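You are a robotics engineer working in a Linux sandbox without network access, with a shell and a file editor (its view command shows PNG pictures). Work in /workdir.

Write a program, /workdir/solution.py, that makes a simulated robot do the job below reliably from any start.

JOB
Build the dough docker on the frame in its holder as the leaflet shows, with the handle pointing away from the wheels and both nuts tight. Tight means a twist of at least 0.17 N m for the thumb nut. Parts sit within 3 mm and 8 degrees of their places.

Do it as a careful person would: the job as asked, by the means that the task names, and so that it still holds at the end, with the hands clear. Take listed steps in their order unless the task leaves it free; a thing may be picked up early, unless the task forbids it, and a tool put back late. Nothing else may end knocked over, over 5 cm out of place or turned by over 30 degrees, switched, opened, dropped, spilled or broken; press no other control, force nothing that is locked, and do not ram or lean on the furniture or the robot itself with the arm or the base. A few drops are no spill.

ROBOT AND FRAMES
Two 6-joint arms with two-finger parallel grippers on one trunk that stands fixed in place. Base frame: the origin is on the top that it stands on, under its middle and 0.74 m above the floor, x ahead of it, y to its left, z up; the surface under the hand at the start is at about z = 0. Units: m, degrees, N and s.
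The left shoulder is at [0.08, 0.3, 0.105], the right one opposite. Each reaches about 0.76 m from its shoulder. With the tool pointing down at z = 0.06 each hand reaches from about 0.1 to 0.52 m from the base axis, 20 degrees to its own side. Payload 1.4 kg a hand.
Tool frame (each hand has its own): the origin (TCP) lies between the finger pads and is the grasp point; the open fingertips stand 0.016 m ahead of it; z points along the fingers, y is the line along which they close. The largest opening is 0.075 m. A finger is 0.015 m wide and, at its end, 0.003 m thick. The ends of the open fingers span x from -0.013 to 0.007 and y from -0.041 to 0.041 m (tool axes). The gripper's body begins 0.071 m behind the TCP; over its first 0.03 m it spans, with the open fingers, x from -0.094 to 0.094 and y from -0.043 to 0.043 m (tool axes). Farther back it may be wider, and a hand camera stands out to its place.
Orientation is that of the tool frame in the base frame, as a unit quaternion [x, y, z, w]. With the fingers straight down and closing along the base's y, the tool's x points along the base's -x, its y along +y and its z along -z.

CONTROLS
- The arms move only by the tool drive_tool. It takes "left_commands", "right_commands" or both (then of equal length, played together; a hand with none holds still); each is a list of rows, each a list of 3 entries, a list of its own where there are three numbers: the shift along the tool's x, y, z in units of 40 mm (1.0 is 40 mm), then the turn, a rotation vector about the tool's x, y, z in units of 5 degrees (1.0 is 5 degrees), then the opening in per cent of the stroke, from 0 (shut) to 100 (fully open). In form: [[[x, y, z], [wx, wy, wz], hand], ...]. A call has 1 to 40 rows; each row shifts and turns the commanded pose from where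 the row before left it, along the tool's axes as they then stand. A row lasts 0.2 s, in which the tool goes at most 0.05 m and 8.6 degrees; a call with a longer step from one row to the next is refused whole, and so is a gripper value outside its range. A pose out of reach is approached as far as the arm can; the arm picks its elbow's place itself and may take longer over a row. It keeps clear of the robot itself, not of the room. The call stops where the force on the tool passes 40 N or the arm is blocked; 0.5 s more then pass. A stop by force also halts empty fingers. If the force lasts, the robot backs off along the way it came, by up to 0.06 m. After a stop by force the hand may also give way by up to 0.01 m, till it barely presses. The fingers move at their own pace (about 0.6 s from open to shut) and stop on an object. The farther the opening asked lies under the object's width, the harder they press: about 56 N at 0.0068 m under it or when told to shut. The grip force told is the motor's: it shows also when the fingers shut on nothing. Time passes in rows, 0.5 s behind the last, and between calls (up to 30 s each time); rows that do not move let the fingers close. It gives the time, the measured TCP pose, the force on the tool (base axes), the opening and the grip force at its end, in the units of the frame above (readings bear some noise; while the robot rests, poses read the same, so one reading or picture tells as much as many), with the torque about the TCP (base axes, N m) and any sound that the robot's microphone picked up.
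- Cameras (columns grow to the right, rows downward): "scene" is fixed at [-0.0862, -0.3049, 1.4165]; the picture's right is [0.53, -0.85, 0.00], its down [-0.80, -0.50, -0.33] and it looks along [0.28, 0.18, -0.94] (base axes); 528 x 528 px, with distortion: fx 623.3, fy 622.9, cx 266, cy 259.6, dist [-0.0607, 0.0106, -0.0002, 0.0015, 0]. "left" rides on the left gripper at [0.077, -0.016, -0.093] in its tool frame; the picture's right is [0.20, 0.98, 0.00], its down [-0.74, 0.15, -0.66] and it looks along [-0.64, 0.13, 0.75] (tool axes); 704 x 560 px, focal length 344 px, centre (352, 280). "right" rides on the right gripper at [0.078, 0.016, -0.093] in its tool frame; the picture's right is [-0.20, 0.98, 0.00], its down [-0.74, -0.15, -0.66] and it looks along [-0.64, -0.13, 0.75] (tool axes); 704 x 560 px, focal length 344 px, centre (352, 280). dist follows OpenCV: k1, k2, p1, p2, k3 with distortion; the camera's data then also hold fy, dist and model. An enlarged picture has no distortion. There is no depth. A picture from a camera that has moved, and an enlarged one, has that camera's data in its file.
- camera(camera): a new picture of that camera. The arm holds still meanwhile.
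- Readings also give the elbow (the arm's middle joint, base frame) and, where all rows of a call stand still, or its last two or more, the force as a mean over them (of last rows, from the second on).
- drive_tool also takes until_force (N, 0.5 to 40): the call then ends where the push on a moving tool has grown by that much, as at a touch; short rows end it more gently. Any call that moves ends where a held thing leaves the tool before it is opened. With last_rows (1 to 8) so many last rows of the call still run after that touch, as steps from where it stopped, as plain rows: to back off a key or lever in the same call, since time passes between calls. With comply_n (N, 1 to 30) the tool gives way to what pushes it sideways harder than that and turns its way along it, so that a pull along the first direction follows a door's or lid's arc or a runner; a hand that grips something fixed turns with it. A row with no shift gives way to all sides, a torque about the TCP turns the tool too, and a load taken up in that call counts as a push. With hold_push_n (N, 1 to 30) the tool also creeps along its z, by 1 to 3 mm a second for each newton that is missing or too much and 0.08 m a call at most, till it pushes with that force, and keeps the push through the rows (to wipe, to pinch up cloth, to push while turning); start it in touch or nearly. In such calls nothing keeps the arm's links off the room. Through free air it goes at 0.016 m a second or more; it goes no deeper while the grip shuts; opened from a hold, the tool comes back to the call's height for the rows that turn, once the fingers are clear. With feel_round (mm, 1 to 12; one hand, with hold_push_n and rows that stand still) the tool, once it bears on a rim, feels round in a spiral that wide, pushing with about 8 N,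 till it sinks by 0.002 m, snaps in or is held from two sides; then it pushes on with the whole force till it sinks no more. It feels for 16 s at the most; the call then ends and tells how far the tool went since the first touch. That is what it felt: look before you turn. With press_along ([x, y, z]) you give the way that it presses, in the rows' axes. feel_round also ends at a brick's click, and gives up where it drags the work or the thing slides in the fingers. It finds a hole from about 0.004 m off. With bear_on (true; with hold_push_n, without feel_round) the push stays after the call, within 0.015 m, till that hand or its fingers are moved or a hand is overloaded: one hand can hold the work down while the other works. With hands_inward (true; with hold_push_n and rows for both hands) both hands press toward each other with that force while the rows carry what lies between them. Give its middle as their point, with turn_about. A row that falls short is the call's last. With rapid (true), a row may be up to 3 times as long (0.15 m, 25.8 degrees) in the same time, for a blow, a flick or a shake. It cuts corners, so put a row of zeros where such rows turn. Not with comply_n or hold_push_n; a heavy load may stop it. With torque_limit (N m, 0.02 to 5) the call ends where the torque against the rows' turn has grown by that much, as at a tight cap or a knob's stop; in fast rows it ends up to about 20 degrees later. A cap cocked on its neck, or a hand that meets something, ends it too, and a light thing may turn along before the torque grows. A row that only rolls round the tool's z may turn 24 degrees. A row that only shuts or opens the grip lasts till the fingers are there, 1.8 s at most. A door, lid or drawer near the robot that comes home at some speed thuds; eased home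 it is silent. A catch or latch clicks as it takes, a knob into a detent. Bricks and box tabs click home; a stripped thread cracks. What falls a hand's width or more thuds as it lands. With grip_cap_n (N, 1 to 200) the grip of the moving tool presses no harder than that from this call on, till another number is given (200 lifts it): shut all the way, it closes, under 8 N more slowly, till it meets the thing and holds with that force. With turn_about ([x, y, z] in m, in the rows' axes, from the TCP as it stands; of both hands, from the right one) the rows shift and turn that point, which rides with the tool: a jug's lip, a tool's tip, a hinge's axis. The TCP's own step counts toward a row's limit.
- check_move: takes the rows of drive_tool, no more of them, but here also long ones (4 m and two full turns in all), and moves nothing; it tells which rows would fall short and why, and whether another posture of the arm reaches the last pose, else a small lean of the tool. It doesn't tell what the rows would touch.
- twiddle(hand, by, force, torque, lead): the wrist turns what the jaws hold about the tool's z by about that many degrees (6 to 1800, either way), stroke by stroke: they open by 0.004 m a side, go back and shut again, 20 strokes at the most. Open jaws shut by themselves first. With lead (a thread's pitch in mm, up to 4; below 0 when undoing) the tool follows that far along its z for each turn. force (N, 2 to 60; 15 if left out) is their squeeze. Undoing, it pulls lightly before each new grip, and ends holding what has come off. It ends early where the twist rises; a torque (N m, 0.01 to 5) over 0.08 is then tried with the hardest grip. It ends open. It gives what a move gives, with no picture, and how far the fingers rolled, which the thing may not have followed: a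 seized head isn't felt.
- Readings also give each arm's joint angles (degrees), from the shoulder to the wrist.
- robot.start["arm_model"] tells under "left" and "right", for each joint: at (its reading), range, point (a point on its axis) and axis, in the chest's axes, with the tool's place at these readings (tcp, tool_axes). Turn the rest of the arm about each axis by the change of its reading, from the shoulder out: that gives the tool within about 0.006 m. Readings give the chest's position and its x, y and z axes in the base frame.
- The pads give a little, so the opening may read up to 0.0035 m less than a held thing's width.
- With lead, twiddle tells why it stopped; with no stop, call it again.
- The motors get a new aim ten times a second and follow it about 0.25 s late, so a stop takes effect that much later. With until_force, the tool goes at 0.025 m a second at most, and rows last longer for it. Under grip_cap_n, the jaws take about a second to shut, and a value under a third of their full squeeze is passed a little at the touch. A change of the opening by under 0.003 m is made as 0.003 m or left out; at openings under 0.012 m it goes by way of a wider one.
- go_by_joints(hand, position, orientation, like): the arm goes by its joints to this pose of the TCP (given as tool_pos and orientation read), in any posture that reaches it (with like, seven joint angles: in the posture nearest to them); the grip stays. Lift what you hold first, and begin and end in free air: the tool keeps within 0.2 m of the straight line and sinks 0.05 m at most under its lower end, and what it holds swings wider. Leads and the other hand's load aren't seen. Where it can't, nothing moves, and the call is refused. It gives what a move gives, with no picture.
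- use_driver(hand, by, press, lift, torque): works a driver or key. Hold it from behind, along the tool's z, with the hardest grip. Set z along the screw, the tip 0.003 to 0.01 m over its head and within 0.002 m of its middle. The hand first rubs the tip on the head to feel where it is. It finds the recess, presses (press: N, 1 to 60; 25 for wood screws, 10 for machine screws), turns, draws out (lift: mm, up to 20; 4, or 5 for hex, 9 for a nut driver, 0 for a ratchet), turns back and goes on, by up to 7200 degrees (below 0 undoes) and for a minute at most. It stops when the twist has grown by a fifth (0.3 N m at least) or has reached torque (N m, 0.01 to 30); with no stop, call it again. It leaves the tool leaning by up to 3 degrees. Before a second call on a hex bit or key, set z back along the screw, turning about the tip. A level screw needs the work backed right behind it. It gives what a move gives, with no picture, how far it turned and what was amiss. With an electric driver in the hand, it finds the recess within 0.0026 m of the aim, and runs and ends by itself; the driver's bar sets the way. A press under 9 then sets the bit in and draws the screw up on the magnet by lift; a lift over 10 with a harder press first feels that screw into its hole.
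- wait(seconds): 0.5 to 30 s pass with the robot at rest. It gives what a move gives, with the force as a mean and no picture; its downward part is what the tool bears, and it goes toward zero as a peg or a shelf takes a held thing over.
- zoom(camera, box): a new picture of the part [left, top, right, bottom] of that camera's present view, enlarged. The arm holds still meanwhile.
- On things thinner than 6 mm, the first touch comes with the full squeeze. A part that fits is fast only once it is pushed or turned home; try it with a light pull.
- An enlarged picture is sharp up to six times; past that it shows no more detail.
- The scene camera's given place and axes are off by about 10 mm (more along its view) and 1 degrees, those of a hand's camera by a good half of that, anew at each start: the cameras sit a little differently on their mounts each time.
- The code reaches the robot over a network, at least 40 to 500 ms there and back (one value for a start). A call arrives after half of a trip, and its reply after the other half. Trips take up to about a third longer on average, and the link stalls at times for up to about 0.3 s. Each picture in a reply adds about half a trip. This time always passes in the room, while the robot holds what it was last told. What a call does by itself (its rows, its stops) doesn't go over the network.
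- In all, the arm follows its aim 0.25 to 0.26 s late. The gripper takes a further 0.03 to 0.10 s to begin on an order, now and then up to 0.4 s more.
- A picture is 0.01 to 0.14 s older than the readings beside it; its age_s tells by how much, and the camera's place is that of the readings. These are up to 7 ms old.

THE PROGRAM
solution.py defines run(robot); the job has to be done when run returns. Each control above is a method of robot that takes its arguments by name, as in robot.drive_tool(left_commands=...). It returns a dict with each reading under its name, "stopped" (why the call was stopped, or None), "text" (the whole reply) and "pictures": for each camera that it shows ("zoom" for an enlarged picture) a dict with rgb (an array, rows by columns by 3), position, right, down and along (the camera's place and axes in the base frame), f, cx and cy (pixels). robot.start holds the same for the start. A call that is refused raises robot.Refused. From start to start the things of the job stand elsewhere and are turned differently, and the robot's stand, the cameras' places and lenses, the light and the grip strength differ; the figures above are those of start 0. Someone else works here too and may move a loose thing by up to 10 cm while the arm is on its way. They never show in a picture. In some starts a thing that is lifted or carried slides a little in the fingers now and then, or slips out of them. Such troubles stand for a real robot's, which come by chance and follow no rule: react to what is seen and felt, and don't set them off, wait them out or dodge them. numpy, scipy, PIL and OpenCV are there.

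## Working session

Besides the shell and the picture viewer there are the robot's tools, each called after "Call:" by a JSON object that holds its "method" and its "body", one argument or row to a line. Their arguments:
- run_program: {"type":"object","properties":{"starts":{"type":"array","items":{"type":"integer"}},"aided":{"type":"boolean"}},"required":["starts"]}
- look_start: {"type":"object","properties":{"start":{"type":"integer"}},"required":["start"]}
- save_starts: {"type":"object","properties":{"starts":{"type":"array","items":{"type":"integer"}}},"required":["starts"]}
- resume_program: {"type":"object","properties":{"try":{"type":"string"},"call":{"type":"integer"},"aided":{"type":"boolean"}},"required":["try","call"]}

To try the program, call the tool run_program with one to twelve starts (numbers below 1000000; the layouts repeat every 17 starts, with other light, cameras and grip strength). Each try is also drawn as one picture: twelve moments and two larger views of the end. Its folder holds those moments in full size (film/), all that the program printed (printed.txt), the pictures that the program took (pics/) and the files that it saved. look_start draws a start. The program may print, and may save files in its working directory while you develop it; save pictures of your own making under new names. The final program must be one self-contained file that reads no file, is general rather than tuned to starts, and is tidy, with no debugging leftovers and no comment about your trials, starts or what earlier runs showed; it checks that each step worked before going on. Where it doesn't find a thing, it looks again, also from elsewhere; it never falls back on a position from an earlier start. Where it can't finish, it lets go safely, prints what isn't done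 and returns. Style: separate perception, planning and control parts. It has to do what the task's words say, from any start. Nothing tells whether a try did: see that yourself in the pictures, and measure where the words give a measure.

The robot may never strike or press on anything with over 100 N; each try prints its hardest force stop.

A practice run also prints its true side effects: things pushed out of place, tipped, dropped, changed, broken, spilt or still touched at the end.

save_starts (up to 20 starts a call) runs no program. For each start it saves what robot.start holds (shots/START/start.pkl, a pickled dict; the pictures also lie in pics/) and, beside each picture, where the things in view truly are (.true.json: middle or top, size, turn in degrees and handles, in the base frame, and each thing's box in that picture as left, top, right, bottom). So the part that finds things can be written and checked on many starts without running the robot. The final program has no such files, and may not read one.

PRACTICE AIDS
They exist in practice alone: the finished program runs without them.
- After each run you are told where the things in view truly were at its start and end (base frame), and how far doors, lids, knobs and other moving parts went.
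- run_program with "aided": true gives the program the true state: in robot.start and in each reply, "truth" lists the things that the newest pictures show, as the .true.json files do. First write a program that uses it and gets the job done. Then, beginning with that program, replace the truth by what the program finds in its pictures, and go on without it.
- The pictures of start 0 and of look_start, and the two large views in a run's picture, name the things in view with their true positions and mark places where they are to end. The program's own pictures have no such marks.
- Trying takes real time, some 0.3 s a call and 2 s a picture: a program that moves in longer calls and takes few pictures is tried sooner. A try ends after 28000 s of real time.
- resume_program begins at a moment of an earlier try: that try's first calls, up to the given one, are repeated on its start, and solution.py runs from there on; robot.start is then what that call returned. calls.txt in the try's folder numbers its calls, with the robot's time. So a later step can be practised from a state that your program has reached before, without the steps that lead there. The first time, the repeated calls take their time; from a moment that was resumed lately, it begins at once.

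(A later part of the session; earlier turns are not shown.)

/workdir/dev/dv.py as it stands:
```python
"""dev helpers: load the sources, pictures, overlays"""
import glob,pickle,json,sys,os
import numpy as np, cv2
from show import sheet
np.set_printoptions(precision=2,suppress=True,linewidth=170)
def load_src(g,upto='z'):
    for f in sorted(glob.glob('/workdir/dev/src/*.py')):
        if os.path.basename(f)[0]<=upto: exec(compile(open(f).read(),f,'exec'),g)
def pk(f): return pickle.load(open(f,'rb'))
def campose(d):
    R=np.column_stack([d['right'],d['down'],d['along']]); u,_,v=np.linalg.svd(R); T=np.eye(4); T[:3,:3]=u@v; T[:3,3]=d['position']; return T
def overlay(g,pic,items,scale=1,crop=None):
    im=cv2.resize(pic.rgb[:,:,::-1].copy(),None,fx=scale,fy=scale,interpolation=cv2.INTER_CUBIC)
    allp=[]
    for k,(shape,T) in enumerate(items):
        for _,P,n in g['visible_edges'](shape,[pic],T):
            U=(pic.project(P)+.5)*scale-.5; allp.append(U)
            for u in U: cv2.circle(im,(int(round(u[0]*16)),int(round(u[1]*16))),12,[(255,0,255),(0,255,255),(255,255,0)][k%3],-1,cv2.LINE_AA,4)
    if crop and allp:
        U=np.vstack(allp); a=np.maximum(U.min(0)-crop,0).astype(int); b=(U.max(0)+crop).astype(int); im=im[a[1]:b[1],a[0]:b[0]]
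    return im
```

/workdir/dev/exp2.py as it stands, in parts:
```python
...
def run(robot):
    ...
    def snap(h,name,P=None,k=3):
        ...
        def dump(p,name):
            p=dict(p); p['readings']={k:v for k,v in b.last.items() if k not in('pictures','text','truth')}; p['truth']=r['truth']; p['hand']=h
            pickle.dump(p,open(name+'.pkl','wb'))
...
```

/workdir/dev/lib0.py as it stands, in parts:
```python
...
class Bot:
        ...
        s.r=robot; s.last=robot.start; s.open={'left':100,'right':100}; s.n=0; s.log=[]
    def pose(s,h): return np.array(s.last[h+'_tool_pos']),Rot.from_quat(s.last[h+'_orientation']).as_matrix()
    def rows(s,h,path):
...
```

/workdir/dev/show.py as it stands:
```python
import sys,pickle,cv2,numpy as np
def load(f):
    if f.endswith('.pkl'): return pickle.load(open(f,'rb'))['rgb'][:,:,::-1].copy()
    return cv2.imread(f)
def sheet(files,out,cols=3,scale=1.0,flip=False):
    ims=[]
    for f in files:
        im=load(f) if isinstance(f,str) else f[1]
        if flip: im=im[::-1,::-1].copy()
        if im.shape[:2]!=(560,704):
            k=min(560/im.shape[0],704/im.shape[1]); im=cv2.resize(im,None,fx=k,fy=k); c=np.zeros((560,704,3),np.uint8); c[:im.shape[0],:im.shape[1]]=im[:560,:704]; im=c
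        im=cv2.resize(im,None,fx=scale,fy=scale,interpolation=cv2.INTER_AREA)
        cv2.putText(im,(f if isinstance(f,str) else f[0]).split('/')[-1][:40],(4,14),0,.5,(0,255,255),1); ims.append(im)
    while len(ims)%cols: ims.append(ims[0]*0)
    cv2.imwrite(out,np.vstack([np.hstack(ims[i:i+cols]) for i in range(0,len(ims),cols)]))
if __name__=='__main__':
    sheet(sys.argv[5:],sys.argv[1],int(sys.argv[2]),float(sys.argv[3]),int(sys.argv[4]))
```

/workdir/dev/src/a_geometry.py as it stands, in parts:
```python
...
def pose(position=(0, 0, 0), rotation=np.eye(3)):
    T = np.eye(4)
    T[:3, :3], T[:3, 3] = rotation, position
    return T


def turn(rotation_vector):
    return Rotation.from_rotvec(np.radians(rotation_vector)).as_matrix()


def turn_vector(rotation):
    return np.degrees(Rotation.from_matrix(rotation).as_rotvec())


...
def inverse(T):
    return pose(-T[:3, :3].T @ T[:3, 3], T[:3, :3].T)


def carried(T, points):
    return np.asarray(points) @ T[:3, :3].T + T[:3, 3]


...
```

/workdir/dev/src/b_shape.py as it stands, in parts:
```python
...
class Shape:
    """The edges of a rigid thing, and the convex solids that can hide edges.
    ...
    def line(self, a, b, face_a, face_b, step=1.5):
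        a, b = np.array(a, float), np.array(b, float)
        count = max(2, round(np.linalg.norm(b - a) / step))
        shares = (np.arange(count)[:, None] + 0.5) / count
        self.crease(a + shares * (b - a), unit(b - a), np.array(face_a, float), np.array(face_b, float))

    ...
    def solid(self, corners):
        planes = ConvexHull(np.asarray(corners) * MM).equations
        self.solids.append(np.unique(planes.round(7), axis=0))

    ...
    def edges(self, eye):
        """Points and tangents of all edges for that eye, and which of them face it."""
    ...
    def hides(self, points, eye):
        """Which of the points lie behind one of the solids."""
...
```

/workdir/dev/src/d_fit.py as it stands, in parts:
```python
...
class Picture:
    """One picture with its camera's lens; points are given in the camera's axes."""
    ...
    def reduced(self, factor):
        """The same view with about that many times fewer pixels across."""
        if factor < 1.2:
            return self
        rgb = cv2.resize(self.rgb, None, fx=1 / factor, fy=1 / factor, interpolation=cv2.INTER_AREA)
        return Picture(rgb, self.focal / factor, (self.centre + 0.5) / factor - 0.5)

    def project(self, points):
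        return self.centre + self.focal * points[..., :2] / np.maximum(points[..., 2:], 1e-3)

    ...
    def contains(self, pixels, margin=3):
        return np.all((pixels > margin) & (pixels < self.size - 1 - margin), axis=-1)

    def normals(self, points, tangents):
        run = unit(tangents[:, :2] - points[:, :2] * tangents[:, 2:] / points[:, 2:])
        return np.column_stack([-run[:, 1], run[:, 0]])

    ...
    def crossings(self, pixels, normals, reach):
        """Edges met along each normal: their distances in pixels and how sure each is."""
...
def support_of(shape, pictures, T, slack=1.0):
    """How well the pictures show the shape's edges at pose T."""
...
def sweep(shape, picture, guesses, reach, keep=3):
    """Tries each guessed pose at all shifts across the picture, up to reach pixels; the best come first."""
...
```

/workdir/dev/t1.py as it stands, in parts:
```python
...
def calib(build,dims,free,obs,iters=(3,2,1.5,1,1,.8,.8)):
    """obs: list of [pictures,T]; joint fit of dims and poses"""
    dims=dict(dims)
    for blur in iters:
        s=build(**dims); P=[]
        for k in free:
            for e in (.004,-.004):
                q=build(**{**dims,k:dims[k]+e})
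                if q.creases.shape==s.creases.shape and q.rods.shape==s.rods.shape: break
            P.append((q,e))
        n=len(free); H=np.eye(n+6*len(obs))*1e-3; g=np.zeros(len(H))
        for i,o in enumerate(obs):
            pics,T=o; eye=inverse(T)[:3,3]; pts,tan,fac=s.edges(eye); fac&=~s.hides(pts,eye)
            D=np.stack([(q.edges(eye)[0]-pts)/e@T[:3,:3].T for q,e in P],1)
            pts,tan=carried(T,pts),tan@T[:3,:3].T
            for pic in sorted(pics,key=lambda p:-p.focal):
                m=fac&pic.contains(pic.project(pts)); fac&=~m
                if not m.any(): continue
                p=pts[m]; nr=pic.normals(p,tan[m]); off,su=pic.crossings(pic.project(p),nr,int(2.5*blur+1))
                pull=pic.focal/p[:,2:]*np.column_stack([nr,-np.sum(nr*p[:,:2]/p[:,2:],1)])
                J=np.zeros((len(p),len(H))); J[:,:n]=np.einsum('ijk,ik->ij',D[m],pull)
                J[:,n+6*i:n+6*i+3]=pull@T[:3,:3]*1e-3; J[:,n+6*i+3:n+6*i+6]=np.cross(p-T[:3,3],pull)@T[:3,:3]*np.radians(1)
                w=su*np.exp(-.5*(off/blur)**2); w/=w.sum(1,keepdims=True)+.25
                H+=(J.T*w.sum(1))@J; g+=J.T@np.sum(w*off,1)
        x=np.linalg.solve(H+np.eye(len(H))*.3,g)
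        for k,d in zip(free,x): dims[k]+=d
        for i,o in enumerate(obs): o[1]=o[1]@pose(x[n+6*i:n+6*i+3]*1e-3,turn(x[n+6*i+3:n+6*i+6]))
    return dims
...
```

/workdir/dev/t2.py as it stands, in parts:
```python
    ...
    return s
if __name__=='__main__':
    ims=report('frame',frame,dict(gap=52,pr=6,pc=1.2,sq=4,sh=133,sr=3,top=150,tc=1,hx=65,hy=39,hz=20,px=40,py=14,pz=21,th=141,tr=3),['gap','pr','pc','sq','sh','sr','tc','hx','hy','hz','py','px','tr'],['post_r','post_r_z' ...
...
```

View /tmp/a.png

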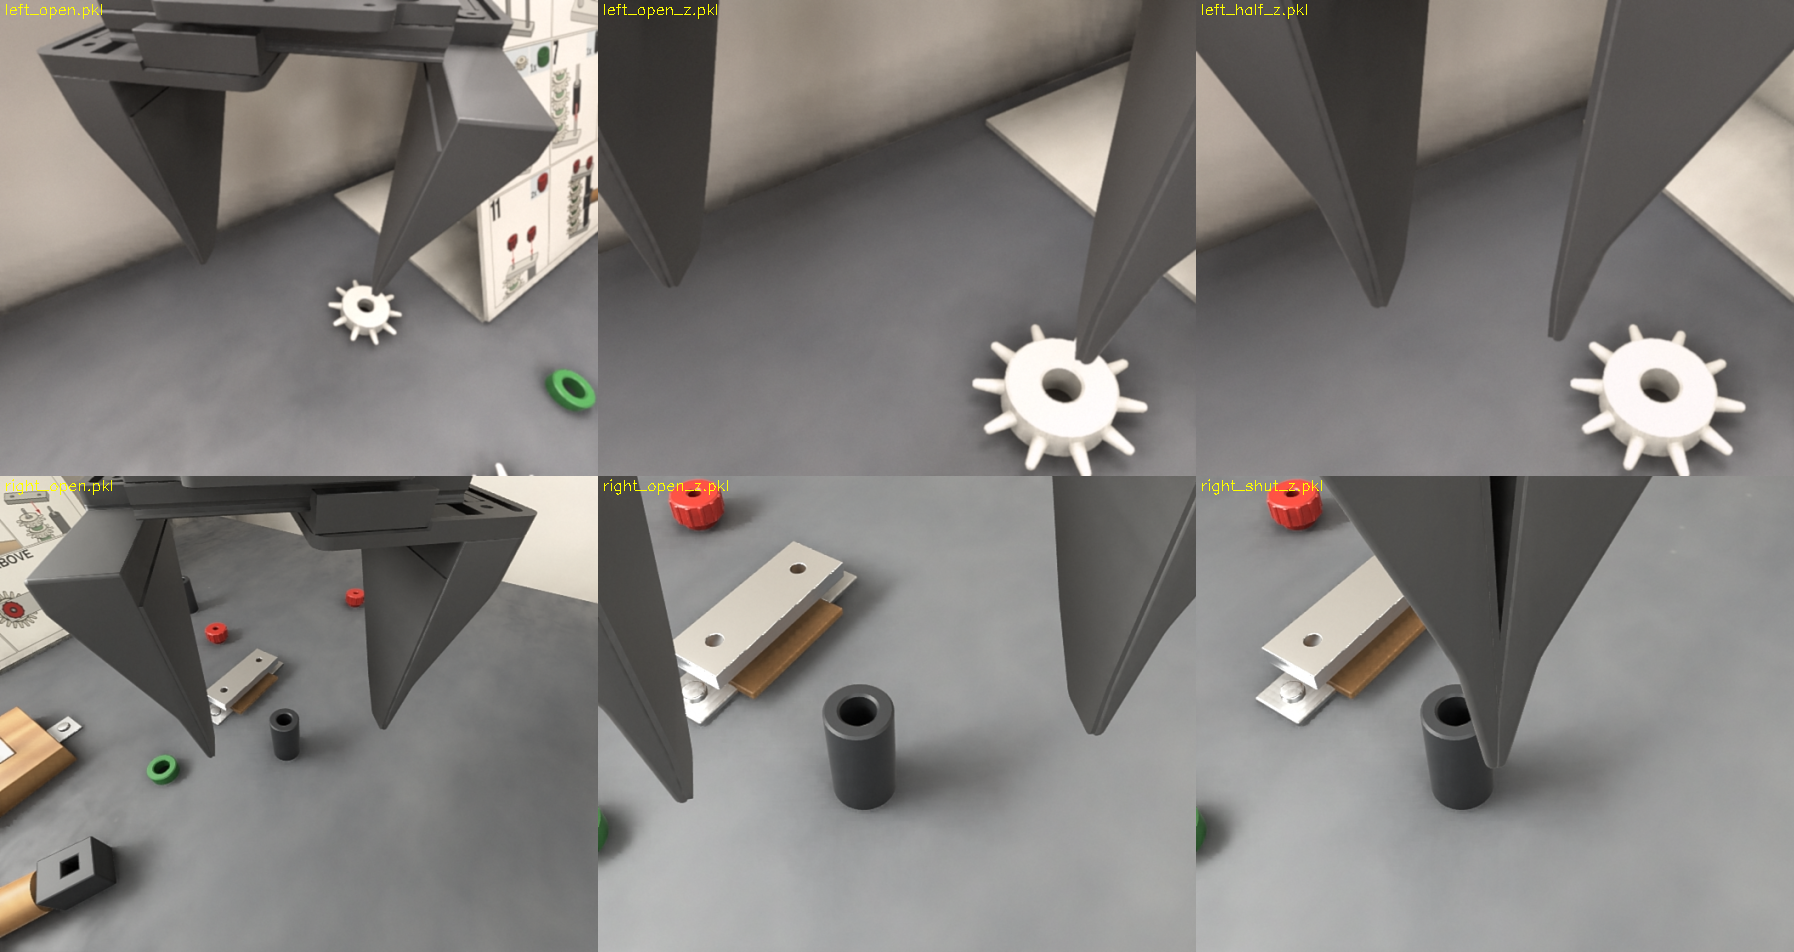

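View /tmp/b.png

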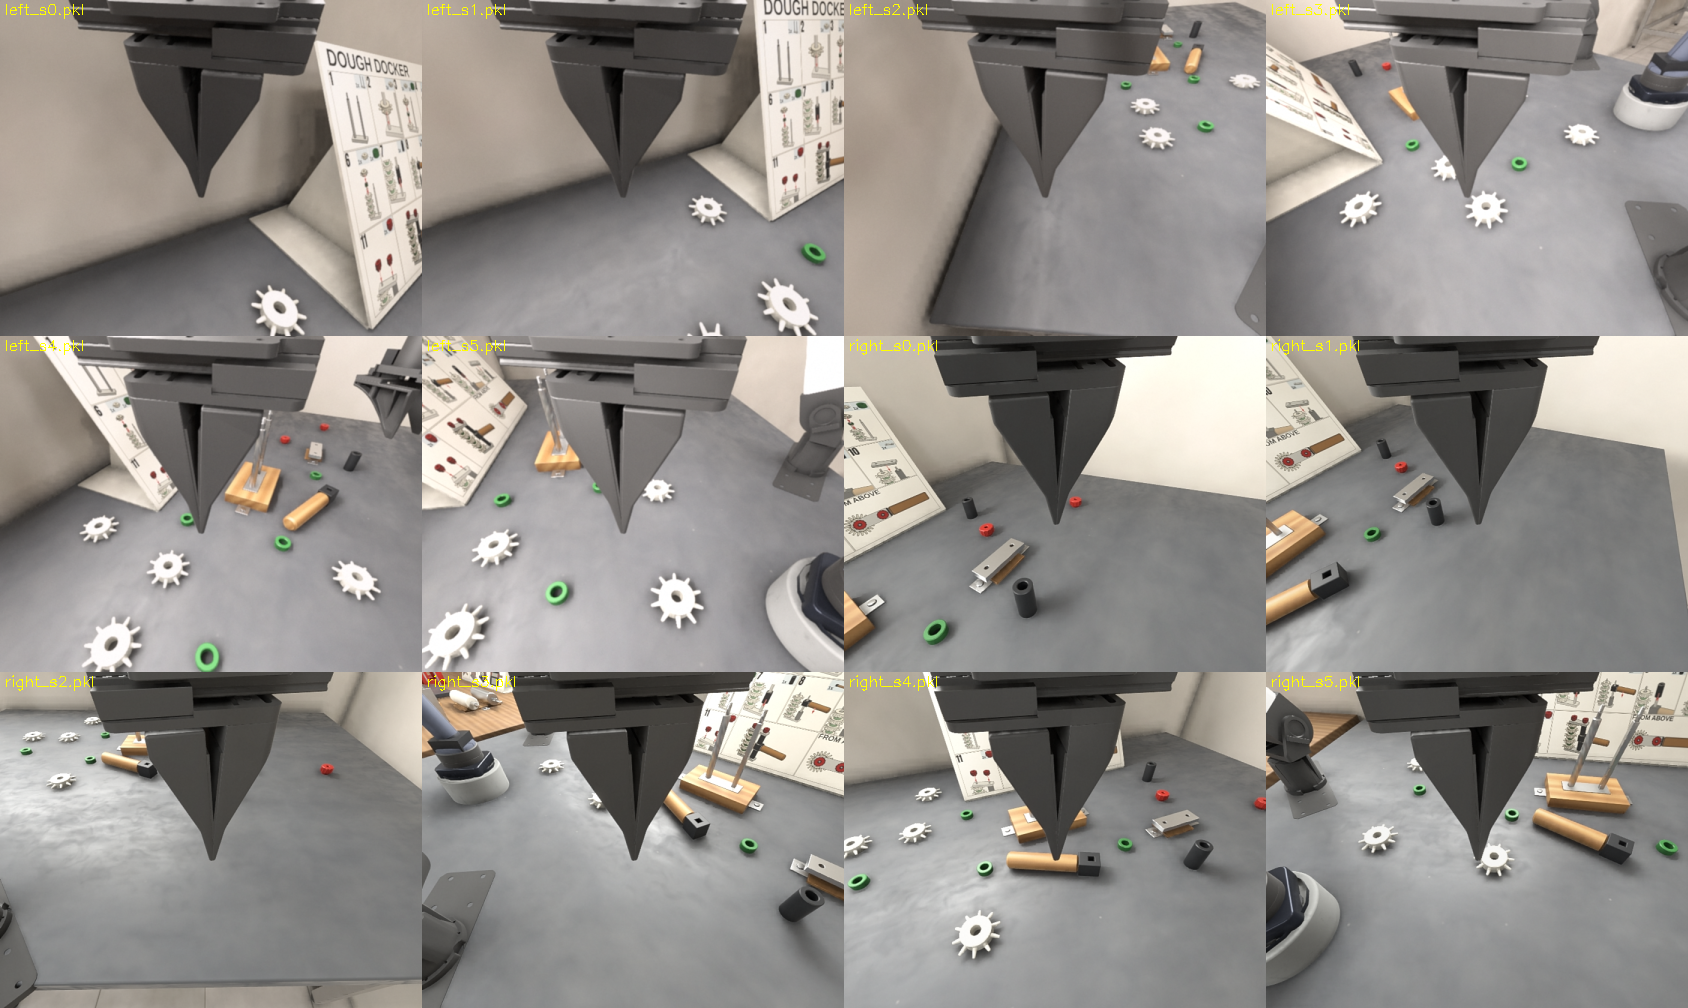

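```bash
cd /workdir/dev && grep -B2 -A1 STOP ../runs/007*/log.txt | cut -c1-110; cat > t3.py <<'EOF'
from dv import *
load_src(globals())
def fingers(width,xt,xk,xb,zk,zb,t0,t1,t2,ft,fk,fb,ik,ib,zt=16):
    s=Shape()
    for side in (-1,1):
        P=lambda x,t,z: np.array([x,side*(width/2+t),z])
        X,Y,Z=np.eye(3); Y=Y*side
        s.line(P(xt,t0,zt-1),P(xk,t1,zk),X,Y,1); s.line(P(xk,t1,zk),P(xb,t2,zb),X,Y,1.5)
        s.line(P(xt,0,zt-1),P(xk,ik,zk),X,-Y,1); s.line(P(xk,ik,zk),P(xb,ib,zb),X,-Y,3)
        s.line(P(ft,0,zt),P(xt-1,0,zt),-Y,Z,1)
        s.line(P(ft,0,zt-.5),P(fb,fk,-25),-Y,-X,1.5)
        s.line(P(xt-.3,.6,zt-.3),P(xt-.3,t0-.6,zt-.3),X,Z,.4)
        s.solid([P(x,t,z) for x,t,z in [(xt,0,zt),(xt,t0,zt),(ft,0,zt),(ft,t0,zt),(xk,ik,zk),(xk,t1,zk),(-20,.5,zk),(-20,t1,zk)]])
        s.solid([P(x,t,z) for x,t,z in [(xk,ik+.3,zk),(xk,t1,zk),(-20,1,zk),(-20,t1,zk),(xb,ib+.3,zb),(xb,t2,zb),(-55,ib+2,zb),(-55,t2,zb)]])
    return s
def toolpose(d,h): r=d['readings']; return pose(r[h+'_tool_pos'],Rotation.from_quat(r[h+'_orientation']).as_matrix())
def calib2(build,dims,free,obs,iters,prior=None):
    dims=dict(dims)
    for blur in iters:
        n=len(free); H=np.eye(n+6*len(obs))*1e-3; g=np.zeros(len(H)); cache={}
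        for i,o in enumerate(obs):
          T=o[1]; eye=inverse(T)[:3,3]
          for pics,kw in o[0]:
            key=str(kw)
            if key not in cache:
                s=build(**kw,**dims); P=[]
                for k in free:
                    for e in (.004,-.004):
                        q=build(**kw,**{**dims,k:dims[k]+e})
                        if q.creases.shape==s.creases.shape and q.rods.shape==s.rods.shape: break
                    P.append((q,e))
                cache[key]=s,P
            s,P=cache[key]
            pts,tan,fac=s.edges(eye); fac&=~s.hides(pts,eye)
            D=np.stack([(q.edges(eye)[0]-pts)/e@T[:3,:3].T for q,e in P],1) if n else np.zeros((len(pts),0,3))
            pts,tan=carried(T,pts),tan@T[:3,:3].T
            for pic in sorted(pics,key=lambda p:-p.focal):
                m=fac&pic.contains(pic.project(pts)); fac&=~m
                if not m.any(): continue
                p=pts[m]; nr=pic.normals(p,tan[m]); off,su=pic.crossings(pic.project(p),nr,int(2.5*blur+1))
                pull=pic.focal/p[:,2:]*np.column_stack([nr,-np.sum(nr*p[:,:2]/p[:,2:],1)])
                J=np.zeros((len(p),len(H))); J[:,:n]=np.einsum('ijk,ik->ij',D[m],pull)
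                J[:,n+6*i:n+6*i+3]=pull@T[:3,:3]*1e-3; J[:,n+6*i+3:n+6*i+6]=np.cross(p-T[:3,3],pull)@T[:3,:3]*np.radians(1)
                w=su*np.exp(-.5*(off/blur)**2); w/=(w.sum(1,keepdims=True)+.25)*blur**2*4
                H+=(J.T*w.sum(1))@J; g+=J.T@np.sum(w*off,1)
          if prior is not None:
            B=o[2]; drift=np.r_[(T[:3,3]-B[:3,3])@T[:3,:3]*1e3,turn_vector(B[:3,:3].T@T[:3,:3])]; sl=slice(n+6*i,n+6*i+6)
            H[sl,sl]+=np.diag(prior**-2.); g[sl]-=drift*prior**-2.
        x=np.linalg.solve(H+np.eye(len(H))*.05,g)
        for k,d in zip(free,x): dims[k]+=d
        for i,o in enumerate(obs): o[1]=o[1]@pose(x[n+6*i:n+6*i+3]*1e-3,turn(x[n+6*i+3:n+6*i+6]))
    return dims
RUNS=sorted(glob.glob('/workdir/runs/007_*'))
if __name__=='__main__':
    dims=dict(xt=7,xk=7.5,xb=9,zk=-1,zb=-48,t0=2.5,t1=6.5,t2=25,ft=-8,fk=1,fb=-36,ik=0,ib=2)
    obs=[]
    for r in RUNS[:7]:
        for h in ('left','right'):
            sets=[]
            for k in ('open','half','shut'):
                d=pk(f'{r}/{h}_{k}_z.pkl'); sets.append(([Picture.of(d).reduced(1.3),Picture.of(pk(f'{r}/{h}_{k}.pkl'))],dict(width=round(d['readings'][h+'_width']*1e3,1))))
            T0=inverse(campose(d))@toolpose(d,h)
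            T=sweep(fingers(**sets[2][1],**dims),sets[2][0][1].reduced(1.5),[T0],22,1)[0]
            obs.append([sets,T,T0])
    pr=np.array([5,5,5,.4,.4,.4])
    dims=calib2(fingers,dims,[],obs,(6,5,4,3),pr)
    dims=calib2(fingers,dims,['xk','xb','zk','t0','t1','t2','ft','fk','fb','ik','ib'],obs,(5,4,4,3,3,2,2,2,1.5,1.5,1,1,1),pr)
    print({k:round(float(v),2) for k,v in dims.items()})
    E=[]
    for sets,T,T0 in obs:
        E.append(np.r_[(inverse(T)[:3,3]-inverse(T0)[:3,3])*1e3,turn_vector(T0[:3,:3].T@T[:3,:3])]); print(E[-1],[(kw['width'],round(support_of(fingers(**kw,**dims),p,T).support,2)) for p,kw in sets])
    print(np.mean(E,0),np.std(E,0), inverse(T0))
    sheet([('f',overlay(globals(),p[0],[(fingers(**kw,**dims),o[1])],1.3)) for o in obs[2:4] for p,kw in o[0]],'/tmp/a.png',3,.85,1)
EOF
time python3 t3.py
```

```text
../runs/007_start11/log.txt-moved left [-3.9  1.1  0. ] [0.1 0.3 0.5]
../runs/007_start11/log.txt-moved left [ 2.2 -1.7  3.9] [ 0.  -0.2 -0.2]
../runs/007_start11/log.txt:STOP stopped in row 5 (left hand): the arm was blocked (forearm on something outsi
../runs/007_start11/log.txt-moved left [-117.8  -16.5    8.2] [-2.3 10.6 -3.9]
--
../runs/007_start13/log.txt-moved left [-1.5 -0.8  1.7] [ 0.4  0.  -0. ]
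../runs/007_start13/log.txt-moved left [ 1.2 -0.5  1.6] [ 0.2 -0.1  0.3]
../runs/007_start13/log.txt:STOP stopped in row 5 (left hand): the arm was blocked (forearm on something outsi
../runs/007_start13/log.txt-moved left [-142.   -24.4    8.6] [-3.4 13.6 -5.2]
{'xt': 7.0, 'xk': 7.73, 'xb': 8.21, 'zk': -13.27, 'zb': -48.0, 't0': 1.82, 't1': 6.38, 't2': 20.48, 'ft': -7.42, 'fk': 0.97, 'fb': -40.03, 'ik': 0.43, 'ib': 2.53}
[-1.11 -3.79 -4.44 -0.34  0.5   0.29] [(75.0, 0.64), (30.8, 0.37), (0.0, 0.53)]
[ 5.02 -2.43 -5.51  0.07  0.25 -0.07] [(75.0, 0.68), (30.2, 0.35), (0.0, 0.49)]
[-2.98 -3.57  0.84 -0.03  0.    0.22] [(75.0, 0.59), (30.4, 0.45), (0.0, 0.55)]
[ 2.93 -0.58  3.41  0.04 -0.03  0.31] [(75.0, 0.71), (29.9, 0.31), (0.0, 0.51)]
[ 1.46  4.54  3.36 -0.64 -0.43  0.95] [(75.0, 0.69), (30.1, 0.4), (0.0, 0.61)]
[0.55 0.7  0.45 0.03 0.28 0.34] [(75.0, 0.67), (29.4, 0.32), (0.0, 0.52)]
[-9.27 -3.29 -0.53 -0.39  0.03 -0.3 ] [(74.9, 0.66), (30.4, 0.36), (0.0, 0.57)]
[-1.81 -3.74  4.5   0.75 -0.19  0.38] [(74.9, 0.71), (30.4, 0.38), (0.0, 0.51)]
[-2.64  0.7   7.56 -1.13 -0.34 -0.17] [(75.0, 0.67), (29.9, 0.33), (0.0, 0.56)]
[ 3.1   5.43 -1.9  -0.09 -0.1   0.11] [(75.0, 0.1), (30.4, 0.05), (0.0, 0.13)]
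[ 6.72  1.07 -5.98 -0.5  -0.49 -0.54] [(75.0, 0.66), (30.4, 0.37), (0.0, 0.57)]
[-4.   -1.27  3.13 -0.15 -0.11 -0.55] [(75.0, 0.66), (29.8, 0.31), (0.0, 0.52)]
[ 1.56  4.89 -1.6  -0.43  0.15 -0.35] [(75.0, 0.66), (30.3, 0.4), (0.0, 0.57)]
[-1.27  3.81  6.96  0.65  0.16  0.37] [(75.0, 0.62), (30.3, 0.33), (0.0, 0.53)]
[-0.12  0.18  0.73 -0.16 -0.02  0.07] [3.94 3.27 4.18 0.47 0.27 0.41] [[-0.2  -0.74 -0.64  0.08]
 [ 0.98 -0.15 -0.13  0.02]
 [ 0.   -0.66  0.75 -0.09]
 [ 0.    0.    0.    1.  ]]
real	0m6.292s
user	0m11.276s
sys	0m0.371s
```

View /tmp/a.png

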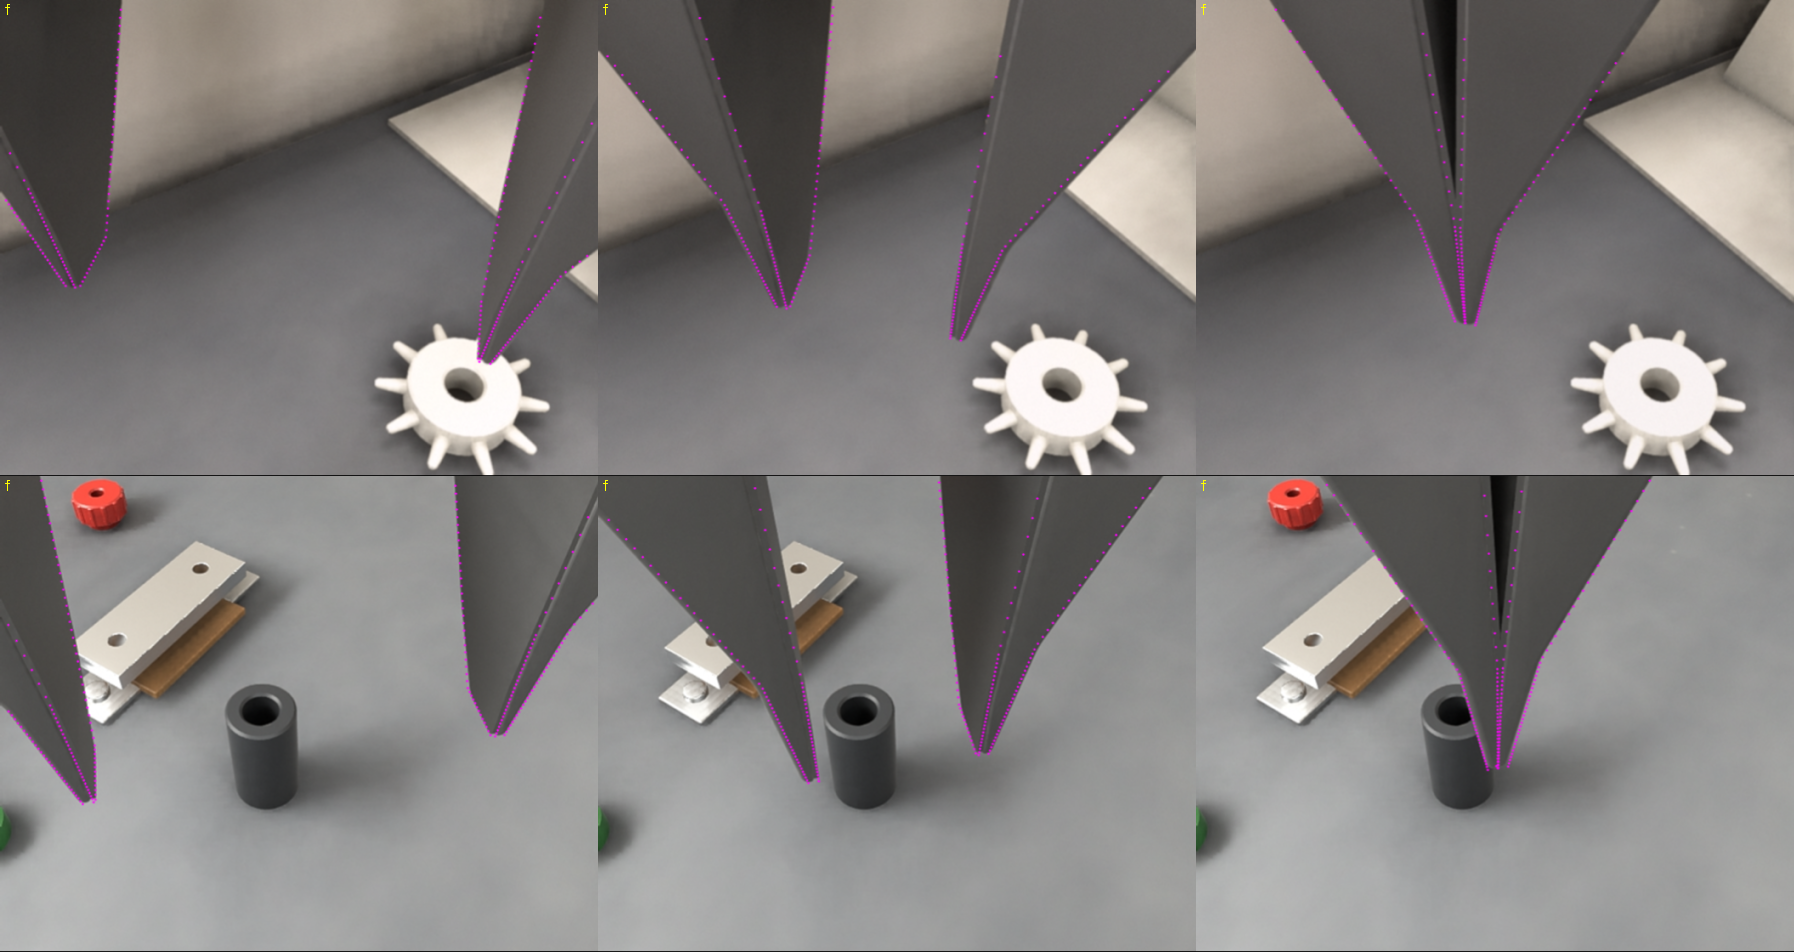

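```bash
cd /workdir; ls; ls dev dev/src runs
```

```text
dev
pics
runs
shots
solution.py
start0
dev:
dv.py
exp1.py
exp2.py
kin0.py
lib0.py
show.py
src
t1.py
t2.py
t3.py

dev/src:
a_geometry.py
b_shape.py
d_fit.py

runs:
002_start0
003_start0
004_start0
005_start0
006_start102
006_start17
006_start34
006_start51
006_start68
006_start85
007_start0
007_start11
007_start13
007_start14
007_start15
007_start16
007_start2
007_start5
007_start7
007_start9
```

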